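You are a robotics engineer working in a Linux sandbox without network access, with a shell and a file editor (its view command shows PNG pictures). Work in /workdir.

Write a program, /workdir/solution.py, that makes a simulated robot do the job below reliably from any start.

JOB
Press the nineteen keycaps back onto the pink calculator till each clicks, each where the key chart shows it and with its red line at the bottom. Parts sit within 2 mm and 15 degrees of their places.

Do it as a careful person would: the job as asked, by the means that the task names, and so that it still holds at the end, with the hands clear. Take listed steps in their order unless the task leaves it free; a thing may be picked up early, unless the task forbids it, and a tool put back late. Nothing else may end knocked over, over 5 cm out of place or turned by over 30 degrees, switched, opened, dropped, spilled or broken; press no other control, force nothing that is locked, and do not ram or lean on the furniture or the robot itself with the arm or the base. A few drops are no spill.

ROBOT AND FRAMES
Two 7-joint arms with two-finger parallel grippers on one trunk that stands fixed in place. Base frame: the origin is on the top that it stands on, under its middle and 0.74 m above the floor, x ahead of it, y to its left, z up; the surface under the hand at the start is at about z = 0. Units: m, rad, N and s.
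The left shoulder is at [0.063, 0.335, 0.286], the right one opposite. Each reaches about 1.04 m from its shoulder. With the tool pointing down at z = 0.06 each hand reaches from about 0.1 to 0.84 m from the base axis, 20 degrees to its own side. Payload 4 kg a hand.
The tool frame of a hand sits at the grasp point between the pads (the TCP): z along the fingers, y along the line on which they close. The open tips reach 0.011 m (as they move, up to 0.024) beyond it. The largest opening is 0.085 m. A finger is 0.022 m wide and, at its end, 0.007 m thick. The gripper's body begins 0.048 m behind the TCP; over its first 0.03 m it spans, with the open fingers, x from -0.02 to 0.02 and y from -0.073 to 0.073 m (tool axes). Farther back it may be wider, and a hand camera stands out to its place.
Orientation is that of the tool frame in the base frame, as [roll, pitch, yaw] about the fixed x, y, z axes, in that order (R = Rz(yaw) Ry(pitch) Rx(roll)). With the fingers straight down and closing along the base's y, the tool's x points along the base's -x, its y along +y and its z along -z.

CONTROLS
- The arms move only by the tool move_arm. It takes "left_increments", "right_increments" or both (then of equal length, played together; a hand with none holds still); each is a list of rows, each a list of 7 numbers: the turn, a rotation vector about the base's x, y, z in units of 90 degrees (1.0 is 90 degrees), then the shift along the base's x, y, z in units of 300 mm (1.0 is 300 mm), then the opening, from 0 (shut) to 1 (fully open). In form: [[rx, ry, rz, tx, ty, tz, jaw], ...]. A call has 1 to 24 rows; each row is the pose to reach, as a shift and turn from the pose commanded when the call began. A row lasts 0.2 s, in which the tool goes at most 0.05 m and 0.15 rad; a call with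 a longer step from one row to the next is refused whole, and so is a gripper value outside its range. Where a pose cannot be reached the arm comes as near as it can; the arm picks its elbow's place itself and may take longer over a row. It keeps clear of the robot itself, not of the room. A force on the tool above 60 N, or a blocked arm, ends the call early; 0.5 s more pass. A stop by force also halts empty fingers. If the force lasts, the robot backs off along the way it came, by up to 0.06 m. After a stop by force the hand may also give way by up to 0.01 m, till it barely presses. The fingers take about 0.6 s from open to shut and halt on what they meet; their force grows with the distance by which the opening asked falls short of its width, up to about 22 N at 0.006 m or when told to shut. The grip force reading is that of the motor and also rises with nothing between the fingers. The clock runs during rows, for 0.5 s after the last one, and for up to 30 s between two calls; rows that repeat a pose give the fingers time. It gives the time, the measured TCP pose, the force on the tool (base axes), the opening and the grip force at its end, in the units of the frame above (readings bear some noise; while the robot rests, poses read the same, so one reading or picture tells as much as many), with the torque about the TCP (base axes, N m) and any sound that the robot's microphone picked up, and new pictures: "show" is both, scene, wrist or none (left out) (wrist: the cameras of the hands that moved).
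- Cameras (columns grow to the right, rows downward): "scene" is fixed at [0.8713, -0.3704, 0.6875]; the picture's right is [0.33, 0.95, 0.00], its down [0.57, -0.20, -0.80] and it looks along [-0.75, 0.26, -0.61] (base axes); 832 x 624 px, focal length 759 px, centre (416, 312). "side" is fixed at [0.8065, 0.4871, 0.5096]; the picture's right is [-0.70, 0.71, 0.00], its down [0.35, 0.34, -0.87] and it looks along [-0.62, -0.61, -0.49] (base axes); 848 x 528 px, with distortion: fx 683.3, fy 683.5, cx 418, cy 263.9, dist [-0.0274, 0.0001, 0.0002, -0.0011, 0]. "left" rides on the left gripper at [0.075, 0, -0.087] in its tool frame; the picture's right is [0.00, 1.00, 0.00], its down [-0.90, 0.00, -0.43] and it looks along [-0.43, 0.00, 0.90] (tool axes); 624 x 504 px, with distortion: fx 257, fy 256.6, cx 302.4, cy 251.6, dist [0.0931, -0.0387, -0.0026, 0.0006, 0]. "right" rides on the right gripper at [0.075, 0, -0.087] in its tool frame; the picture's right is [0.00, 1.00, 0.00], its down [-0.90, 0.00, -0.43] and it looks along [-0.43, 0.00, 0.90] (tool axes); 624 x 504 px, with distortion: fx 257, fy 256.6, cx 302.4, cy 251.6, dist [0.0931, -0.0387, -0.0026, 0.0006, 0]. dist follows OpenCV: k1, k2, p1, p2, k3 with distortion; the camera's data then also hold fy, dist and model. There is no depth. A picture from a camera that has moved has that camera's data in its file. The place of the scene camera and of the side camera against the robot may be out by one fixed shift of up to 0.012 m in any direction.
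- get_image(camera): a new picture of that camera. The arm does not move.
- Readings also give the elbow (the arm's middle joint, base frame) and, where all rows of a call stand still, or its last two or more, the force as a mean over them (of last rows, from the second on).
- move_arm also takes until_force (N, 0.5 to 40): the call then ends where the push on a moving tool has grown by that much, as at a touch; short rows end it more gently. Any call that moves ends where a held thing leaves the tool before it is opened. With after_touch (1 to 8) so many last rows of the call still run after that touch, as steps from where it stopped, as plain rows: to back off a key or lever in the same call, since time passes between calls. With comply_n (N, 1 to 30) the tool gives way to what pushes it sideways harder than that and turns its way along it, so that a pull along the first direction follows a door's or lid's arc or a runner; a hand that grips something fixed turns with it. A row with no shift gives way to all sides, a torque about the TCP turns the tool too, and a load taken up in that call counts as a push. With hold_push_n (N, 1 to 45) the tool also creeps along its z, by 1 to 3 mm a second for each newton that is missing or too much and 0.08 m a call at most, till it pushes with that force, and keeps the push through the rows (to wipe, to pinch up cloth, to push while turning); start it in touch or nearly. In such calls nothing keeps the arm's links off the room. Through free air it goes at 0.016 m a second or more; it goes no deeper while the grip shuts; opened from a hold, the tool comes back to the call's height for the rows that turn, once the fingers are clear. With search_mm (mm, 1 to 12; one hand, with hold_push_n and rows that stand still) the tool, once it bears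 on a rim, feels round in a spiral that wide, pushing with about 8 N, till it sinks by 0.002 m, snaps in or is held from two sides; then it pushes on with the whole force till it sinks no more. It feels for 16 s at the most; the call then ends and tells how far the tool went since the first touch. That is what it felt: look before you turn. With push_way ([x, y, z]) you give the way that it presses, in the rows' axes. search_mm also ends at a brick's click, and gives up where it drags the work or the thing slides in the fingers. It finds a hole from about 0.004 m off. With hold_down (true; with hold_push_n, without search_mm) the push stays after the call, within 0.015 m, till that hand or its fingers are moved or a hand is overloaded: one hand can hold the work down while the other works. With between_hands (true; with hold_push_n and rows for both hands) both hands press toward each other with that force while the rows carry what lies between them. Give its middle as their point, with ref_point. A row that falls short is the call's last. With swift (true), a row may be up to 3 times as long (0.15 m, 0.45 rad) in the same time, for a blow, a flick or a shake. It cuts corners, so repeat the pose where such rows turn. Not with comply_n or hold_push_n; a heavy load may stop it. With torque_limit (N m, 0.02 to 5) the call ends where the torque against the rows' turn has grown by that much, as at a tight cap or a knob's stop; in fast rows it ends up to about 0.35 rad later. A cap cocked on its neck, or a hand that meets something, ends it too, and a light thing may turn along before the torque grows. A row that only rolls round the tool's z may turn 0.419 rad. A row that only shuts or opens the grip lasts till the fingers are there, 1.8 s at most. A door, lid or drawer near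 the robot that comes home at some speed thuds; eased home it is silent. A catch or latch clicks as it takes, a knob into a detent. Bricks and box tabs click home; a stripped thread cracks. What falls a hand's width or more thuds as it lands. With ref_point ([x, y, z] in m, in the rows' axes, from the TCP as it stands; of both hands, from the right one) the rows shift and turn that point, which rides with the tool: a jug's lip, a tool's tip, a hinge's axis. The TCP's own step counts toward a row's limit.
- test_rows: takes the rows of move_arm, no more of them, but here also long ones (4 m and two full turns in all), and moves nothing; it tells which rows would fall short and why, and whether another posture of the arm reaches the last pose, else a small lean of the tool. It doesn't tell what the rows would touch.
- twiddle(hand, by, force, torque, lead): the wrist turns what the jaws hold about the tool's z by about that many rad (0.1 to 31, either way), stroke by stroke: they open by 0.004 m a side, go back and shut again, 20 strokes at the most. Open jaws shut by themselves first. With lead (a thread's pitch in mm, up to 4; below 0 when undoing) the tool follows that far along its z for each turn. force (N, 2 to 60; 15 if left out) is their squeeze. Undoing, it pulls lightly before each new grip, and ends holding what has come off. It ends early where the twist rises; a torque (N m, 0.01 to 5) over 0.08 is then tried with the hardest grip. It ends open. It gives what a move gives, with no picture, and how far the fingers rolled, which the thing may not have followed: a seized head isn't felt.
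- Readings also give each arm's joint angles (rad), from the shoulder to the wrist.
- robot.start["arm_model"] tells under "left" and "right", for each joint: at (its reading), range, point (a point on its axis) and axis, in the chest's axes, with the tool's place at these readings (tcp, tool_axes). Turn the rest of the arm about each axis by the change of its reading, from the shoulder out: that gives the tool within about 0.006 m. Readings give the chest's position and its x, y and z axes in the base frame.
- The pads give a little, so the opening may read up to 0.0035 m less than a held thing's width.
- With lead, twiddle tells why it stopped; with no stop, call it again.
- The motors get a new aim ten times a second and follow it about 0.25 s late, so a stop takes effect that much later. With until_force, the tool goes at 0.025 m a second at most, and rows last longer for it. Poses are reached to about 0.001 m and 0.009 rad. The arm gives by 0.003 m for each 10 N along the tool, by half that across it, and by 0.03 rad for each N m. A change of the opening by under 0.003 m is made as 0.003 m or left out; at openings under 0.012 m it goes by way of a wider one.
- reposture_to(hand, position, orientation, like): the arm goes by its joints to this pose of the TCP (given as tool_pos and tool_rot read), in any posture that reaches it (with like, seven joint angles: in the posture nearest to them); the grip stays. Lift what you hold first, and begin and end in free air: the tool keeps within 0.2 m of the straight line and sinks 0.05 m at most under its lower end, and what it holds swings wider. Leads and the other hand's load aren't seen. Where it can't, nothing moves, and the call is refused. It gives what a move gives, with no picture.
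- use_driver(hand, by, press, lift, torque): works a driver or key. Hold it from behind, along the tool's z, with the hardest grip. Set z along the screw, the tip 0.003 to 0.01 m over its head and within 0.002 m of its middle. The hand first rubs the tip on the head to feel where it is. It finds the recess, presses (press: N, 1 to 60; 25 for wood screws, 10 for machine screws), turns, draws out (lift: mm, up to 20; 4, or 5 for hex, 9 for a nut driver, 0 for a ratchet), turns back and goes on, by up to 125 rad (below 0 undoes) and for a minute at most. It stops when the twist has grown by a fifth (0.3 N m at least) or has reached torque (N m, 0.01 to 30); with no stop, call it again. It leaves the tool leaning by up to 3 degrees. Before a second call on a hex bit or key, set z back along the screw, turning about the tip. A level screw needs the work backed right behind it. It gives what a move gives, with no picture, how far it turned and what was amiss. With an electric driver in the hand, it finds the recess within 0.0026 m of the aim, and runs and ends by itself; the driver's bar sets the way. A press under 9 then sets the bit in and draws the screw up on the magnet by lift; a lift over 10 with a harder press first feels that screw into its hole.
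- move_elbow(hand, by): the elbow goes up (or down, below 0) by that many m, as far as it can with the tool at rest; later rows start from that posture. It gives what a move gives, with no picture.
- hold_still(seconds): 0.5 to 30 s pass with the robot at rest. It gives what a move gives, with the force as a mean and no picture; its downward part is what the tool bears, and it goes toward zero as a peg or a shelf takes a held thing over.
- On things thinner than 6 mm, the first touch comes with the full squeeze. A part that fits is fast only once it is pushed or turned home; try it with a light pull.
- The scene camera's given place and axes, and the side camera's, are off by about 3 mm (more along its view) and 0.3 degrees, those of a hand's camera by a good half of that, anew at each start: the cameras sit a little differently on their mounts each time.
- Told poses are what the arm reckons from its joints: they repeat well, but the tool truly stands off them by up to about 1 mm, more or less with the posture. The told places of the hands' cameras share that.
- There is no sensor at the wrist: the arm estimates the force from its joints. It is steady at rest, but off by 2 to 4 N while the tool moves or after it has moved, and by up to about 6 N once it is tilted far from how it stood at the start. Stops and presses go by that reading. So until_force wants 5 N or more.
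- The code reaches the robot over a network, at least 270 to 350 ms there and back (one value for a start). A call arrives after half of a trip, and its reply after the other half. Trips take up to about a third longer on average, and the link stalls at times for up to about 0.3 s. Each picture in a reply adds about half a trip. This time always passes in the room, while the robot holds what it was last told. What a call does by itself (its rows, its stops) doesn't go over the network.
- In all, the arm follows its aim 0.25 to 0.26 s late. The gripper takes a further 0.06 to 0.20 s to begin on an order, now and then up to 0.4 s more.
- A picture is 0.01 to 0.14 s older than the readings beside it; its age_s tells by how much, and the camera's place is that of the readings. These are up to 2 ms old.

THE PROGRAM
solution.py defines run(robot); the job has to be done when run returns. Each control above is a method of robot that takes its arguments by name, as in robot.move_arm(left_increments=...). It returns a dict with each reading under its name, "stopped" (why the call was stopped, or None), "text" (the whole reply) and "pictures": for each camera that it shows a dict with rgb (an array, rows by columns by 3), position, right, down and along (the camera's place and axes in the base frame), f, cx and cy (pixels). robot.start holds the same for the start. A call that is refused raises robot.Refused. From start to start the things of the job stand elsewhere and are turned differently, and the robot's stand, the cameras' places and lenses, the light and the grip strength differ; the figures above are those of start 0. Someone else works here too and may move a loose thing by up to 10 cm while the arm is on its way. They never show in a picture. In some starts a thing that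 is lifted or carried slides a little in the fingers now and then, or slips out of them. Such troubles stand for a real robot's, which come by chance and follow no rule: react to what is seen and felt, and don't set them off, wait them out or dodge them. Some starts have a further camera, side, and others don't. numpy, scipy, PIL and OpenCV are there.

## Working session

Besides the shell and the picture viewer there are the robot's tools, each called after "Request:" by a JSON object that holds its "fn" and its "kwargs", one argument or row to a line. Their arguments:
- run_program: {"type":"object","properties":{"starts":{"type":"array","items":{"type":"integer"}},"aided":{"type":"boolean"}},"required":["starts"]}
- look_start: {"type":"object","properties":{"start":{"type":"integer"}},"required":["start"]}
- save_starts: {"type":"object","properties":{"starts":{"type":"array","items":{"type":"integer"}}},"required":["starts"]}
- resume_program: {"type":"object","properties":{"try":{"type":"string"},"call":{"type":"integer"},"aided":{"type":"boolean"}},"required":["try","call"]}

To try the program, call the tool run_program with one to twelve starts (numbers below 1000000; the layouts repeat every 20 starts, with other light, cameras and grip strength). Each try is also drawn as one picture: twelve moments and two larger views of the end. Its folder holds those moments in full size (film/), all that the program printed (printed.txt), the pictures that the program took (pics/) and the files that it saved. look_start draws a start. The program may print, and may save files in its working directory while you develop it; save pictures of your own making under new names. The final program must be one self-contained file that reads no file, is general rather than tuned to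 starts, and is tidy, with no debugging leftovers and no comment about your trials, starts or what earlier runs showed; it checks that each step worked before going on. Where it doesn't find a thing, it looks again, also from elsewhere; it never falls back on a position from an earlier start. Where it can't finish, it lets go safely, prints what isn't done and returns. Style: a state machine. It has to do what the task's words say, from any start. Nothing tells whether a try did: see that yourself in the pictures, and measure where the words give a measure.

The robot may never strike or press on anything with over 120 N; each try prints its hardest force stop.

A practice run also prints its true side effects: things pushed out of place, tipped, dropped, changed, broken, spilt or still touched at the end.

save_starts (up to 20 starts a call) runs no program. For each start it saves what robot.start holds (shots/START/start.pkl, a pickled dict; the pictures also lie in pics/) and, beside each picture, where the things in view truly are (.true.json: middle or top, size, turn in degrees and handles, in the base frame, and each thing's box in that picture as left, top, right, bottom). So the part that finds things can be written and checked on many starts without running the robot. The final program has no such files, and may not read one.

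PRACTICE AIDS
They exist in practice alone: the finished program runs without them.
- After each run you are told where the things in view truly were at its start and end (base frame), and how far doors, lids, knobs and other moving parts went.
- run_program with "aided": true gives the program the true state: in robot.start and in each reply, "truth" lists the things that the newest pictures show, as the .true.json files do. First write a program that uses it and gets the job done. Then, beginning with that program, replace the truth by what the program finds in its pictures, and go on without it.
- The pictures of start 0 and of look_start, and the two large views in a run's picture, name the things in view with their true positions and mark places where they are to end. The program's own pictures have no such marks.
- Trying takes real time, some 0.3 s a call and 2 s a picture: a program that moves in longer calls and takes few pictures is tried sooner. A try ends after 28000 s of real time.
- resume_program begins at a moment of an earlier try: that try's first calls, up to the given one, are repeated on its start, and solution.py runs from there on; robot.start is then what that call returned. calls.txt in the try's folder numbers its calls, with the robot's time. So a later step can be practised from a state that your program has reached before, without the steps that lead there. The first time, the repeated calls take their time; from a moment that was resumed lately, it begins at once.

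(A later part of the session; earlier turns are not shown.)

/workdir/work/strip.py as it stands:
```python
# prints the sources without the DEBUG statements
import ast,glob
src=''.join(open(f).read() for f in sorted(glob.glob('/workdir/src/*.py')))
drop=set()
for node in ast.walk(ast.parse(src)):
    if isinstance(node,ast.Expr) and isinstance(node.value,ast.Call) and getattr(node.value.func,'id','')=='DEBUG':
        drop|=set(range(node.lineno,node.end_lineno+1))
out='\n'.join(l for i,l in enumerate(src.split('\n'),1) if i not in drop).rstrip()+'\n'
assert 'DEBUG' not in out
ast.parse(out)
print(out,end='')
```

Request:
{"fn": "run_program", "kwargs": {
  "starts": [56,57,58,59,60,61,62,63,64,65,66,67]
}}

```text
start 56: the program ran to its end; ended at 586 s after 360 calls; force stops 0; side effects: none; picture: runs/029_start56/film.png
truly, at the start (base frame, m): desk calculator middle [0.263, -0.008, 0.018], turned -87.0 degrees; keycap middle [0.21, -0.143, 0.006], turned -76.0 degrees; keycap middle [0.304, 0.104, 0.006], turned -129.0 degrees; keycap middle [0.217, 0.164, 0.006], turned -90.0 degrees; keycap middle [0.352, -0.138, 0.006], turned 167.0 degrees; keycap middle [0.226, 0.204, 0.006], turned -120.0 degrees; keycap middle [0.213, 0.116, 0.006], turned -115.0 degrees; keycap middle [0.243, 0.254, 0.006], turned 77.0 degrees; keycap middle [0.223, -0.187, 0.006], turned 64.0 degrees; keycap middle [0.367, 0.114, 0.006], turned 72.0 degrees; keycap middle [0.371, 0.16, 0.006], turned -174.0 degrees; keycap middle [0.26, 0.099, 0.006], turned -70.0 degrees; keycap middle [0.339, -0.286, 0.006], turned -55.0 degrees; keycap middle [0.273, 0.182, 0.006], turned -109.0 degrees; keycap middle [0.384, -0.18, 0.006], turned 126.0 degrees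; keycap middle [0.282, -0.155, 0.006], turned -87.0 degrees
truly, at the end (base frame, m): desk calculator middle [0.26, -0.01, 0.018], turned -88.0 degrees; keycap middle [0.278, 0.018, 0.026], turned -86.0 degrees; keycap middle [0.279, -0.009, 0.026], turned -84.0 degrees; keycap middle [0.28, -0.036, 0.026], turned -87.0 degrees; keycap middle [0.282, -0.063, 0.026], turned -89.0 degrees; keycap middle [0.25, 0.044, 0.026], turned -88.0 degrees; keycap middle [0.251, 0.017, 0.026], turned -86.0 degrees; keycap middle [0.252, -0.01, 0.026], turned -87.0 degrees; keycap middle [0.253, -0.037, 0.026], turned -89.0 degrees; keycap middle [0.255, -0.064, 0.026], turned -85.0 degrees; keycap middle [0.223, 0.042, 0.026], turned -88.0 degrees; keycap middle [0.224, 0.015, 0.026], turned -87.0 degrees; keycap middle [0.225, -0.012, 0.026], turned -88.0 degrees; keycap middle [0.226, -0.039, 0.026], turned -90.0 degrees; keycap middle [0.228, -0.066, 0.026], turned -90.0 degrees; keycap middle [0.196, 0.041, 0.026], turned -86.0 degrees
All caps have clicked home and match the chart.

start 57: the program ran to its end; ended at 713 s after 430 calls; force stops 0; side effects: none; picture: runs/029_start57/film.png
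truly, at the start (base frame, m): desk calculator middle [0.223, 0.031, 0.018], turned -89.0 degrees; keycap middle [0.165, -0.093, 0.006], turned -96.0 degrees; keycap middle [0.229, 0.153, 0.006], turned -157.0 degrees; keycap middle [0.184, 0.201, 0.006], turned 175.0 degrees; keycap middle [0.303, -0.086, 0.006], turned -98.0 degrees; keycap middle [0.167, 0.3, 0.006], turned -102.0 degrees; keycap middle [0.168, 0.151, 0.006], turned -80.0 degrees; keycap middle [0.206, 0.417, 0.006], turned 74.0 degrees; keycap middle [0.179, -0.156, 0.006], turned -72.0 degrees; keycap middle [0.281, 0.16, 0.006], turned -68.0 degrees; keycap middle [0.272, 0.219, 0.006], turned 66.0 degrees; keycap middle [0.23, 0.196, 0.006], turned -87.0 degrees; keycap middle [0.171, -0.216, 0.006], turned -111.0 degrees; keycap middle [0.246, 0.266, 0.006], turned 117.0 degrees; keycap middle [0.255, -0.199, 0.006], turned -76.0 degrees; keycap middle [0.227, -0.083, 0.006], turned -69.0 degrees
truly, at the end (base frame, m): desk calculator middle [0.158, 0.037, 0.018], turned -91.0 degrees; keycap middle [0.178, 0.064, 0.026], turned -90.0 degrees; keycap middle [0.177, 0.037, 0.026], turned -90.0 degrees; keycap middle [0.177, 0.01, 0.026], turned -94.0 degrees; keycap middle [0.176, -0.017, 0.026], turned -93.0 degrees; keycap middle [0.151, 0.091, 0.026], turned -91.0 degrees; keycap middle [0.151, 0.064, 0.026], turned -91.0 degrees; keycap middle [0.15, 0.037, 0.026], turned -91.0 degrees; keycap middle [0.15, 0.01, 0.026], turned -91.0 degrees; keycap middle [0.149, -0.017, 0.026], turned -91.0 degrees; keycap middle [0.124, 0.091, 0.026], turned -91.0 degrees; keycap middle [0.124, 0.064, 0.026], turned -91.0 degrees; keycap middle [0.123, 0.037, 0.026], turned -91.0 degrees;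 keycap middle [0.123, 0.01, 0.026], turned -91.0 degrees; keycap middle [0.122, -0.017, 0.026], turned -95.0 degrees; keycap middle [0.097, 0.092, 0.026], turned -91.0 degrees
All caps have clicked home and match the chart.

start 58: the program ran to its end; ended at 585 s after 369 calls; force stops 0; side effects: none; picture: runs/029_start58/film.png
truly, at the start (base frame, m): desk calculator middle [0.273, 0.017, 0.018], turned -87.0 degrees; keycap middle [0.214, -0.092, 0.006], turned -93.0 degrees; keycap middle [0.272, 0.13, 0.006], turned -107.0 degrees; keycap middle [0.233, 0.213, 0.006], turned -65.0 degrees; keycap middle [0.324, -0.095, 0.006], turned -96.0 degrees; keycap middle [0.216, 0.267, 0.006], turned 34.0 degrees; keycap middle [0.208, 0.152, 0.006], turned -91.0 degrees; keycap middle [0.354, 0.364, 0.006], turned 175.0 degrees; keycap middle [0.207, -0.143, 0.006], turned -58.0 degrees; keycap middle [0.333, 0.141, 0.006], turned -163.0 degrees; keycap middle [0.337, 0.185, 0.006], turned -66.0 degrees; keycap middle [0.375, 0.195, 0.006], turned -87.0 degrees; keycap middle [0.213, -0.214, 0.006], turned -56.0 degrees; keycap middle [0.27, 0.299, 0.006], turned -81.0 degrees; keycap middle [0.334, -0.208, 0.006], turned 114.0 degrees; keycap middle [0.255, -0.103, 0.006], turned -98.0 degrees
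truly, at the end (base frame, m): desk calculator middle [0.268, 0.022, 0.018], turned -88.0 degrees; keycap middle [0.286, 0.049, 0.026], turned -88.0 degrees; keycap middle [0.287, 0.022, 0.026], turned -89.0 degrees; keycap middle [0.287, -0.005, 0.026], turned -87.0 degrees; keycap middle [0.288, -0.032, 0.026], turned -89.0 degrees; keycap middle [0.258, 0.076, 0.026], turned -89.0 degrees; keycap middle [0.259, 0.049, 0.026], turned -92.0 degrees; keycap middle [0.26, 0.022, 0.026], turned -87.0 degrees; keycap middle [0.26, -0.005, 0.026], turned -91.0 degrees; keycap middle [0.261, -0.032, 0.026], turned -86.0 degrees; keycap middle [0.231, 0.075, 0.026], turned -89.0 degrees; keycap middle [0.232, 0.048, 0.026], turned -89.0 degrees; keycap middle [0.233, 0.021, 0.026], turned -87.0 degrees; keycap middle [0.233, -0.006, 0.026], turned -88.0 degrees; keycap middle [0.234, -0.033, 0.026], turned -88.0 degrees; keycap middle [0.204, 0.074, 0.026], turned -86.0 degrees
All caps have clicked home and match the chart.

start 59: the program ran to its end; ended at 728 s after 435 calls; force stops 0; side effects: none; picture: runs/029_start59/film.png
truly, at the start (base frame, m): desk calculator middle [0.207, 0.027, 0.018], turned -78.0 degrees; keycap middle [0.188, -0.089, 0.006], turned -86.0 degrees; keycap middle [0.238, 0.166, 0.006], turned -115.0 degrees; keycap middle [0.189, 0.205, 0.006], turned -77.0 degrees; keycap middle [0.271, -0.108, 0.006], turned -84.0 degrees; keycap middle [0.162, 0.29, 0.006], turned -130.0 degrees; keycap middle [0.158, 0.151, 0.006], turned -87.0 degrees; keycap middle [0.239, 0.338, 0.006], turned 167.0 degrees; keycap middle [0.168, -0.142, 0.006], turned 34.0 degrees; keycap middle [0.28, 0.153, 0.006], turned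 -69.0 degrees; keycap middle [0.301, 0.2, 0.006], turned -146.0 degrees; keycap middle [0.244, 0.211, 0.006], turned -88.0 degrees; keycap middle [0.176, -0.194, 0.006], turned -71.0 degrees; keycap middle [0.188, 0.248, 0.006], turned -94.0 degrees; keycap middle [0.271, -0.193, 0.006], turned 44.0 degrees; keycap middle [0.23, -0.094, 0.006], turned -111.0 degrees
truly, at the end (base frame, m): desk calculator middle [0.209, 0.026, 0.018], turned -78.0 degrees; keycap middle [0.222, 0.057, 0.026], turned -76.0 degrees; keycap middle [0.227, 0.03, 0.026], turned -78.0 degrees; keycap middle [0.233, 0.004, 0.026], turned -77.0 degrees; keycap middle [0.239, -0.023, 0.026], turned -77.0 degrees; keycap middle [0.189, 0.077, 0.026], turned -76.0 degrees; keycap middle [0.195, 0.051, 0.026], turned -78.0 degrees; keycap middle [0.201, 0.024, 0.026], turned -76.0 degrees; keycap middle [0.207, -0.002, 0.026], turned -78.0 degrees; keycap middle [0.213, -0.028, 0.026], turned -79.0 degrees; keycap middle [0.163, 0.071, 0.026], turned -77.0 degrees; keycap middle [0.169, 0.045, 0.026], turned -77.0 degrees; keycap middle [0.175, 0.019, 0.026], turned -77.0 degrees; keycap middle [0.18, -0.008, 0.026], turned -75.0 degrees; keycap middle [0.186, -0.034, 0.026], turned -76.0 degrees; keycap middle [0.137, 0.065, 0.026], turned -76.0 degrees
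All caps have clicked home and match the chart.

start 60: the program ran to its end; ended at 622 s after 372 calls; force stops 0; side effects: none; picture: runs/029_start60/film.png
truly, at the start (base frame, m): desk calculator middle [0.254, -0.029, 0.018], turned -95.0 degrees; keycap middle [0.237, -0.142, 0.006], turned -101.0 degrees; keycap middle [0.282, 0.098, 0.006], turned -113.0 degrees; keycap middle [0.213, 0.142, 0.006], turned -74.0 degrees; keycap middle [0.34, -0.147, 0.006], turned -93.0 degrees; keycap middle [0.236, 0.212, 0.006], turned -41.0 degrees; keycap middle [0.229, 0.087, 0.006], turned -115.0 degrees; keycap middle [0.225, 0.305, 0.006], turned -147.0 degrees; keycap middle [0.23, -0.199, 0.006], turned -55.0 degrees; keycap middle [0.349, 0.084, 0.006], turned -178.0 degrees; keycap middle [0.343, 0.13, 0.006], turned -84.0 degrees; keycap middle [0.261, 0.148, 0.006], turned 44.0 degrees; keycap middle [0.215, -0.25, 0.006], turned -87.0 degrees; keycap middle [0.31, 0.234, 0.006], turned -81.0 degrees; keycap middle [0.346, -0.241, 0.006], turned -33.0 degrees; keycap middle [0.302, -0.145, 0.006], turned -103.0 degrees
truly, at the end (base frame, m): desk calculator middle [0.255, -0.028, 0.018], turned -96.0 degrees; keycap middle [0.277, -0.003, 0.026], turned -98.0 degrees; keycap middle [0.274, -0.03, 0.026], turned -95.0 degrees; keycap middle [0.271, -0.057, 0.026], turned -96.0 degrees; keycap middle [0.269, -0.084, 0.026], turned -96.0 degrees; keycap middle [0.252, 0.026, 0.026], turned -93.0 degrees; keycap middle [0.25, -0.001, 0.026], turned -98.0 degrees; keycap middle [0.247, -0.028, 0.026], turned -92.0 degrees; keycap middle [0.245, -0.054, 0.026], turned -95.0 degrees; keycap middle [0.242, -0.081, 0.026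], turned -95.0 degrees; keycap middle [0.225, 0.029, 0.026], turned -95.0 degrees; keycap middle [0.223, 0.002, 0.026], turned -96.0 degrees; keycap middle [0.22, -0.025, 0.026], turned -94.0 degrees; keycap middle [0.218, -0.052, 0.026], turned -97.0 degrees; keycap middle [0.215, -0.079, 0.026], turned -96.0 degrees; keycap middle [0.199, 0.031, 0.026], turned -95.0 degrees
All caps have clicked home and match the chart.

start 61: the program ran to its end; ended at 736 s after 434 calls; force stops 0; side effects: none; picture: runs/029_start61/film.png
truly, at the start (base frame, m): desk calculator middle [0.23, 0.03, 0.018], turned -90.0 degrees; keycap middle [0.162, -0.097, 0.006], turned 173.0 degrees; keycap middle [0.228, 0.15, 0.006], turned -122.0 degrees; keycap middle [0.277, 0.222, 0.006], turned -91.0 degrees; keycap middle [0.283, -0.086, 0.006], turned -140.0 degrees; keycap middle [0.239, 0.294, 0.006], turned 102.0 degrees; keycap middle [0.166, 0.158, 0.006], turned -109.0 degrees; keycap middle [0.198, 0.345, 0.006], turned -44.0 degrees; keycap middle [0.169, -0.168, 0.006], turned -48.0 degrees; keycap middle [0.275, 0.15, 0.006], turned 88.0 degrees; keycap middle [0.316, 0.189, 0.006], turned -90.0 degrees; keycap middle [0.155, 0.231, 0.006], turned -92.0 degrees; keycap middle [0.165, -0.216, 0.006], turned -57.0 degrees; keycap middle [0.232, 0.23, 0.006], turned -86.0 degrees; keycap middle [0.273, -0.183, 0.006], turned 53.0 degrees; keycap middle [0.272, -0.136, 0.006], turned -110.0 degrees
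truly, at the end (base frame, m): desk calculator middle [0.229, 0.028, 0.018], turned -90.0 degrees; keycap middle [0.248, 0.055, 0.026], turned -90.0 degrees; keycap middle [0.248, 0.028, 0.026], turned -92.0 degrees; keycap middle [0.248, 0.001, 0.026], turned -88.0 degrees; keycap middle [0.248, -0.026, 0.026], turned -90.0 degrees; keycap middle [0.221, 0.082, 0.026], turned -88.0 degrees; keycap middle [0.221, 0.055, 0.026], turned -90.0 degrees; keycap middle [0.221, 0.028, 0.026], turned -90.0 degrees; keycap middle [0.221, 0.001, 0.026], turned -90.0 degrees; keycap middle [0.221, -0.026, 0.026], turned -92.0 degrees; keycap middle [0.194, 0.082, 0.026], turned -91.0 degrees; keycap middle [0.194, 0.055, 0.026], turned -90.0 degrees; keycap middle [0.194, 0.028, 0.026], turned -89.0 degrees; keycap middle [0.194, 0.001, 0.026], turned -94.0 degrees; keycap middle [0.194, -0.026, 0.026], turned -91.0 degrees; keycap middle [0.167, 0.082, 0.026], turned -90.0 degrees
All caps have clicked home and match the chart.

start 62: the program ran to its end; ended at 688 s after 394 calls; force stops 0; side effects: none; picture: runs/029_start62/film.png
truly, at the start (base frame, m): desk calculator middle [0.196, 0.021, 0.018], turned -92.0 degrees; keycap middle [0.163, -0.092, 0.006], turned -106.0 degrees; keycap middle [0.231, 0.128, 0.006], turned -121.0 degrees; keycap middle [0.176, 0.19, 0.006], turned -83.0 degrees; keycap middle [0.287, -0.088, 0.006], turned -89.0 degrees; keycap middle [0.157, 0.255, 0.006], turned -131.0 degrees; keycap middle [0.168, 0.147, 0.006], turned -90.0 degrees; keycap middle [0.157, 0.375, 0.006], turned -65.0 degrees; keycap middle [0.162, -0.154, 0.006], turned 89.0 degrees; keycap middle [0.287, 0.16, 0.006], turned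 -72.0 degrees; keycap middle [0.272, 0.209, 0.006], turned 3.0 degrees; keycap middle [0.213, 0.189, 0.006], turned -87.0 degrees; keycap middle [0.173, -0.208, 0.006], turned -58.0 degrees; keycap middle [0.314, 0.321, 0.006], turned -93.0 degrees; keycap middle [0.295, -0.219, 0.006], turned -113.0 degrees; keycap middle [0.228, -0.091, 0.006], turned -107.0 degrees
truly, at the end (base frame, m): desk calculator middle [0.198, 0.024, 0.018], turned -93.0 degrees; keycap middle [0.218, 0.05, 0.026], turned -92.0 degrees; keycap middle [0.217, 0.023, 0.026], turned -92.0 degrees; keycap middle [0.215, -0.004, 0.026], turned -94.0 degrees; keycap middle [0.213, -0.031, 0.026], turned -94.0 degrees; keycap middle [0.193, 0.078, 0.026], turned -92.0 degrees; keycap middle [0.191, 0.051, 0.026], turned -94.0 degrees; keycap middle [0.19, 0.024, 0.026], turned -91.0 degrees; keycap middle [0.188, -0.003, 0.026], turned -91.0 degrees; keycap middle [0.187, -0.03, 0.026], turned -93.0 degrees; keycap middle [0.166, 0.08, 0.026], turned -93.0 degrees; keycap middle [0.164, 0.053, 0.026], turned -95.0 degrees; keycap middle [0.163, 0.026, 0.026], turned -95.0 degrees; keycap middle [0.161, -0.001, 0.026], turned -94.0 degrees; keycap middle [0.16, -0.028, 0.026], turned -93.0 degrees; keycap middle [0.139, 0.081, 0.026], turned -91.0 degrees
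All caps have clicked home and match the chart.

start 63: the program ran to its end; ended at 637 s after 383 calls; force stops 0; side effects: none; picture: runs/029_start63/film.png
truly, at the start (base frame, m): desk calculator middle [0.23, 0.03, 0.018], turned -90.0 degrees; keycap middle [0.175, -0.079, 0.006], turned -100.0 degrees; keycap middle [0.234, 0.148, 0.006], turned -113.0 degrees; keycap middle [0.266, 0.244, 0.006], turned -79.0 degrees; keycap middle [0.286, -0.094, 0.006], turned 175.0 degrees; keycap middle [0.247, 0.286, 0.006], turned -88.0 degrees; keycap middle [0.172, 0.169, 0.006], turned -116.0 degrees; keycap middle [0.193, 0.405, 0.006], turned -59.0 degrees; keycap middle [0.18, -0.125, 0.006], turned -69.0 degrees; keycap middle [0.285, 0.133, 0.006], turned -71.0 degrees; keycap middle [0.29, 0.184, 0.006], turned -12.0 degrees; keycap middle [0.182, 0.244, 0.006], turned -87.0 degrees; keycap middle [0.188, -0.174, 0.006], turned -20.0 degrees; keycap middle [0.286, 0.377, 0.006], turned 115.0 degrees; keycap middle [0.306, -0.195, 0.006], turned -63.0 degrees; keycap middle [0.223, -0.098, 0.006], turned -120.0 degrees
truly, at the end (base frame, m): desk calculator middle [0.231, 0.027, 0.018], turned -88.0 degrees; keycap middle [0.249, 0.055, 0.026], turned -89.0 degrees; keycap middle [0.25, 0.028, 0.026], turned -87.0 degrees; keycap middle [0.251, 0.001, 0.026], turned -87.0 degrees; keycap middle [0.252, -0.026, 0.026], turned -88.0 degrees; keycap middle [0.221, 0.081, 0.026], turned -89.0 degrees; keycap middle [0.222, 0.054, 0.026], turned -87.0 degrees; keycap middle [0.223, 0.027, 0.026], turned -90.0 degrees; keycap middle [0.224, 0.0, 0.026], turned -89.0 degrees; keycap middle [0.225, -0.027, 0.026], turned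 -89.0 degrees; keycap middle [0.195, 0.08, 0.026], turned -88.0 degrees; keycap middle [0.195, 0.053, 0.026], turned -90.0 degrees; keycap middle [0.196, 0.026, 0.026], turned -89.0 degrees; keycap middle [0.197, -0.001, 0.026], turned -87.0 degrees; keycap middle [0.198, -0.028, 0.026], turned -88.0 degrees; keycap middle [0.168, 0.079, 0.026], turned -89.0 degrees
All caps have clicked home and match the chart.

start 64: the program ran to its end; ended at 638 s after 384 calls; force stops 0; side effects: none; picture: runs/029_start64/film.png
truly, at the start (base frame, m): desk calculator middle [0.213, 0.029, 0.018], turned -91.0 degrees; keycap middle [0.175, -0.097, 0.006], turned -99.0 degrees; keycap middle [0.27, 0.184, 0.006], turned -133.0 degrees; keycap middle [0.177, 0.25, 0.006], turned -98.0 degrees; keycap middle [0.292, -0.08, 0.006], turned -92.0 degrees; keycap middle [0.236, 0.324, 0.006], turned -157.0 degrees; keycap middle [0.16, 0.157, 0.006], turned -141.0 degrees; keycap middle [0.179, 0.357, 0.006], turned -107.0 degrees; keycap middle [0.177, -0.176, 0.006], turned -54.0 degrees; keycap middle [0.212, 0.148, 0.006], turned 25.0 degrees; keycap middle [0.316, 0.203, 0.006], turned -140.0 degrees; keycap middle [0.201, 0.188, 0.006], turned -79.0 degrees; keycap middle [0.183, -0.221, 0.006], turned 7.0 degrees; keycap middle [0.233, 0.278, 0.006], turned -100.0 degrees; keycap middle [0.329, -0.191, 0.006], turned -119.0 degrees; keycap middle [0.232, -0.083, 0.006], turned 63.0 degrees
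truly, at the end (base frame, m): desk calculator middle [0.208, 0.028, 0.018], turned -91.0 degrees; keycap middle [0.228, 0.054, 0.026], turned -90.0 degrees; keycap middle [0.227, 0.027, 0.026], turned -91.0 degrees; keycap middle [0.227, 0.0, 0.026], turned -93.0 degrees; keycap middle [0.226, -0.027, 0.026], turned -91.0 degrees; keycap middle [0.201, 0.082, 0.026], turned -91.0 degrees; keycap middle [0.201, 0.055, 0.026], turned -90.0 degrees; keycap middle [0.2, 0.028, 0.026], turned -91.0 degrees; keycap middle [0.2, 0.001, 0.026], turned -90.0 degrees; keycap middle [0.199, -0.026, 0.026], turned -91.0 degrees; keycap middle [0.174, 0.082, 0.026], turned -91.0 degrees; keycap middle [0.174, 0.055, 0.026], turned -91.0 degrees; keycap middle [0.173, 0.028, 0.026], turned -89.0 degrees; keycap middle [0.173, 0.001, 0.026], turned -92.0 degrees; keycap middle [0.172, -0.026, 0.026], turned -90.0 degrees; keycap middle [0.147, 0.083, 0.026], turned -91.0 degrees
All caps have clicked home and match the chart.

start 65: the program ran to its end; ended at 679 s after 410 calls; force stops 0; side effects: none; picture: runs/029_start65/film.png
truly, at the start (base frame, m): desk calculator middle [0.274, -0.133, 0.018], turned -91.0 degrees; keycap middle [0.217, -0.257, 0.006], turned -175.0 degrees; keycap middle [0.296, 0.006, 0.006], turned -143.0 degrees; keycap middle [0.214, 0.048, 0.006], turned -115.0 degrees; keycap middle [0.304, -0.248, 0.006], turned -85.0 degrees; keycap middle [0.222, 0.109, 0.006], turned -103.0 degrees; keycap middle [0.219, 0.005, 0.006], turned -167.0 degrees; keycap middle [0.338, 0.184, 0.006], turned -24.0 degrees; keycap middle [0.348, -0.252, 0.006], turned -55.0 degrees; keycap middle [0.344, 0.017, 0.006], turned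 -166.0 degrees; keycap middle [0.33, 0.106, 0.006], turned -79.0 degrees; keycap middle [0.269, 0.052, 0.006], turned -61.0 degrees; keycap middle [0.219, -0.32, 0.006], turned -28.0 degrees; keycap middle [0.213, 0.17, 0.006], turned 4.0 degrees; keycap middle [0.336, -0.405, 0.006], turned 99.0 degrees; keycap middle [0.258, -0.246, 0.006], turned 7.0 degrees
truly, at the end (base frame, m): desk calculator middle [0.273, -0.135, 0.018], turned -91.0 degrees; keycap middle [0.292, -0.108, 0.026], turned -91.0 degrees; keycap middle [0.292, -0.135, 0.026], turned -91.0 degrees; keycap middle [0.292, -0.162, 0.026], turned -92.0 degrees; keycap middle [0.291, -0.189, 0.026], turned -90.0 degrees; keycap middle [0.266, -0.081, 0.026], turned -90.0 degrees; keycap middle [0.265, -0.108, 0.026], turned -93.0 degrees; keycap middle [0.265, -0.135, 0.026], turned -88.0 degrees; keycap middle [0.265, -0.162, 0.026], turned -91.0 degrees; keycap middle [0.264, -0.189, 0.026], turned -90.0 degrees; keycap middle [0.239, -0.081, 0.026], turned -91.0 degrees; keycap middle [0.238, -0.108, 0.026], turned -90.0 degrees; keycap middle [0.238, -0.135, 0.026], turned -90.0 degrees; keycap middle [0.238, -0.162, 0.026], turned -92.0 degrees; keycap middle [0.237, -0.189, 0.026], turned -94.0 degrees; keycap middle [0.212, -0.08, 0.026], turned -91.0 degrees
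All caps have clicked home and match the chart.

start 66: the program ran to its end; ended at 627 s after 387 calls; force stops 0; side effects: none; picture: runs/029_start66/film.png
truly, at the start (base frame, m): desk calculator middle [0.28, -0.02, 0.018], turned -90.0 degrees; keycap middle [0.226, -0.151, 0.006], turned -87.0 degrees; keycap middle [0.295, 0.088, 0.006], turned 137.0 degrees; keycap middle [0.239, 0.142, 0.006], turned -91.0 degrees; keycap middle [0.331, -0.145, 0.006], turned 91.0 degrees; keycap middle [0.212, 0.215, 0.006], turned 151.0 degrees; keycap middle [0.208, 0.094, 0.006], turned -109.0 degrees; keycap middle [0.29, 0.305, 0.006], turned -92.0 degrees; keycap middle [0.224, -0.194, 0.006], turned -70.0 degrees; keycap middle [0.368, 0.125, 0.006], turned -83.0 degrees; keycap middle [0.349, 0.197, 0.006], turned -126.0 degrees; keycap middle [0.278, 0.133, 0.006], turned -106.0 degrees; keycap middle [0.212, -0.263, 0.006], turned 36.0 degrees; keycap middle [0.296, 0.236, 0.006], turned -77.0 degrees; keycap middle [0.379, -0.243, 0.006], turned 165.0 degrees; keycap middle [0.289, -0.139, 0.006], turned -114.0 degrees
truly, at the end (base frame, m): desk calculator middle [0.281, -0.024, 0.018], turned -90.0 degrees; keycap middle [0.3, 0.004, 0.026], turned -90.0 degrees; keycap middle [0.3, -0.023, 0.026], turned -90.0 degrees; keycap middle [0.3, -0.05, 0.026], turned -91.0 degrees; keycap middle [0.3, -0.077, 0.026], turned -91.0 degrees; keycap middle [0.273, 0.03, 0.026], turned -89.0 degrees; keycap middle [0.273, 0.003, 0.026], turned -92.0 degrees; keycap middle [0.273, -0.024, 0.026], turned -89.0 degrees; keycap middle [0.273, -0.051, 0.026], turned -91.0 degrees; keycap middle [0.273, -0.078, 0.026], turned -92.0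 degrees; keycap middle [0.246, 0.03, 0.026], turned -90.0 degrees; keycap middle [0.246, 0.003, 0.026], turned -91.0 degrees; keycap middle [0.246, -0.024, 0.026], turned -89.0 degrees; keycap middle [0.246, -0.051, 0.026], turned -88.0 degrees; keycap middle [0.246, -0.078, 0.026], turned -91.0 degrees; keycap middle [0.219, 0.03, 0.026], turned -88.0 degrees
All caps have clicked home and match the chart.

start 67: the program ran to its end; ended at 647 s after 392 calls; force stops 0; side effects: none; picture: runs/029_start67/film.png
truly, at the start (base frame, m): desk calculator middle [0.211, 0.017, 0.018], turned -90.0 degrees; keycap middle [0.188, -0.099, 0.006], turned -83.0 degrees; keycap middle [0.235, 0.135, 0.006], turned -134.0 degrees; keycap middle [0.269, 0.258, 0.006], turned -54.0 degrees; keycap middle [0.301, -0.108, 0.006], turned -107.0 degrees; keycap middle [0.165, 0.221, 0.006], turned -36.0 degrees; keycap middle [0.158, 0.134, 0.006], turned -113.0 degrees; keycap middle [0.258, 0.356, 0.006], turned 127.0 degrees; keycap middle [0.186, -0.176, 0.006], turned -56.0 degrees; keycap middle [0.286, 0.144, 0.006], turned -3.0 degrees; keycap middle [0.289, 0.188, 0.006], turned 102.0 degrees; keycap middle [0.251, 0.214, 0.006], turned -91.0 degrees; keycap middle [0.168, -0.218, 0.006], turned -150.0 degrees; keycap middle [0.194, 0.262, 0.006], turned -96.0 degrees; keycap middle [0.319, -0.218, 0.006], turned -94.0 degrees; keycap middle [0.239, -0.102, 0.006], turned -105.0 degrees
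truly, at the end (base frame, m): desk calculator middle [0.208, 0.016, 0.018], turned -91.0 degrees; keycap middle [0.227, 0.043, 0.026], turned -91.0 degrees; keycap middle [0.227, 0.016, 0.026], turned -91.0 degrees; keycap middle [0.226, -0.011, 0.026], turned -91.0 degrees; keycap middle [0.226, -0.038, 0.026], turned -92.0 degrees; keycap middle [0.201, 0.07, 0.026], turned -89.0 degrees; keycap middle [0.2, 0.043, 0.026], turned -90.0 degrees; keycap middle [0.2, 0.016, 0.026], turned -91.0 degrees; keycap middle [0.199, -0.011, 0.026], turned -92.0 degrees; keycap middle [0.199, -0.038, 0.026], turned -91.0 degrees; keycap middle [0.174, 0.071, 0.026], turned -90.0 degrees; keycap middle [0.173, 0.044, 0.026], turned -89.0 degrees; keycap middle [0.173, 0.017, 0.026], turned -91.0 degrees; keycap middle [0.172, -0.01, 0.026], turned -92.0 degrees; keycap middle [0.172, -0.037, 0.026], turned -90.0 degrees; keycap middle [0.147, 0.071, 0.026], turned -90.0 degrees
All caps have clicked home and match the chart.
```

```bash
cd /workdir; cat build.sh; wc -l src/*.py
```

```text
#!/bin/bash
# dev build; "final" strips the DEBUG lines
cd /workdir
if [ "$1" = final ]; then python3 work/strip.py > solution.py; else cat src/*.py work/debug.py > solution.py; fi
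python3 -c "import solution" && wc -l solution.py; rm -rf __pycache__
   71 src/10_head.py
  324 src/20_vision.py
  181 src/30_board.py
  144 src/35_stray.py
  188 src/40_arms.py
  180 src/50_table.py
  214 src/60_plan.py
  516 src/70_job.py
 1818 total
```

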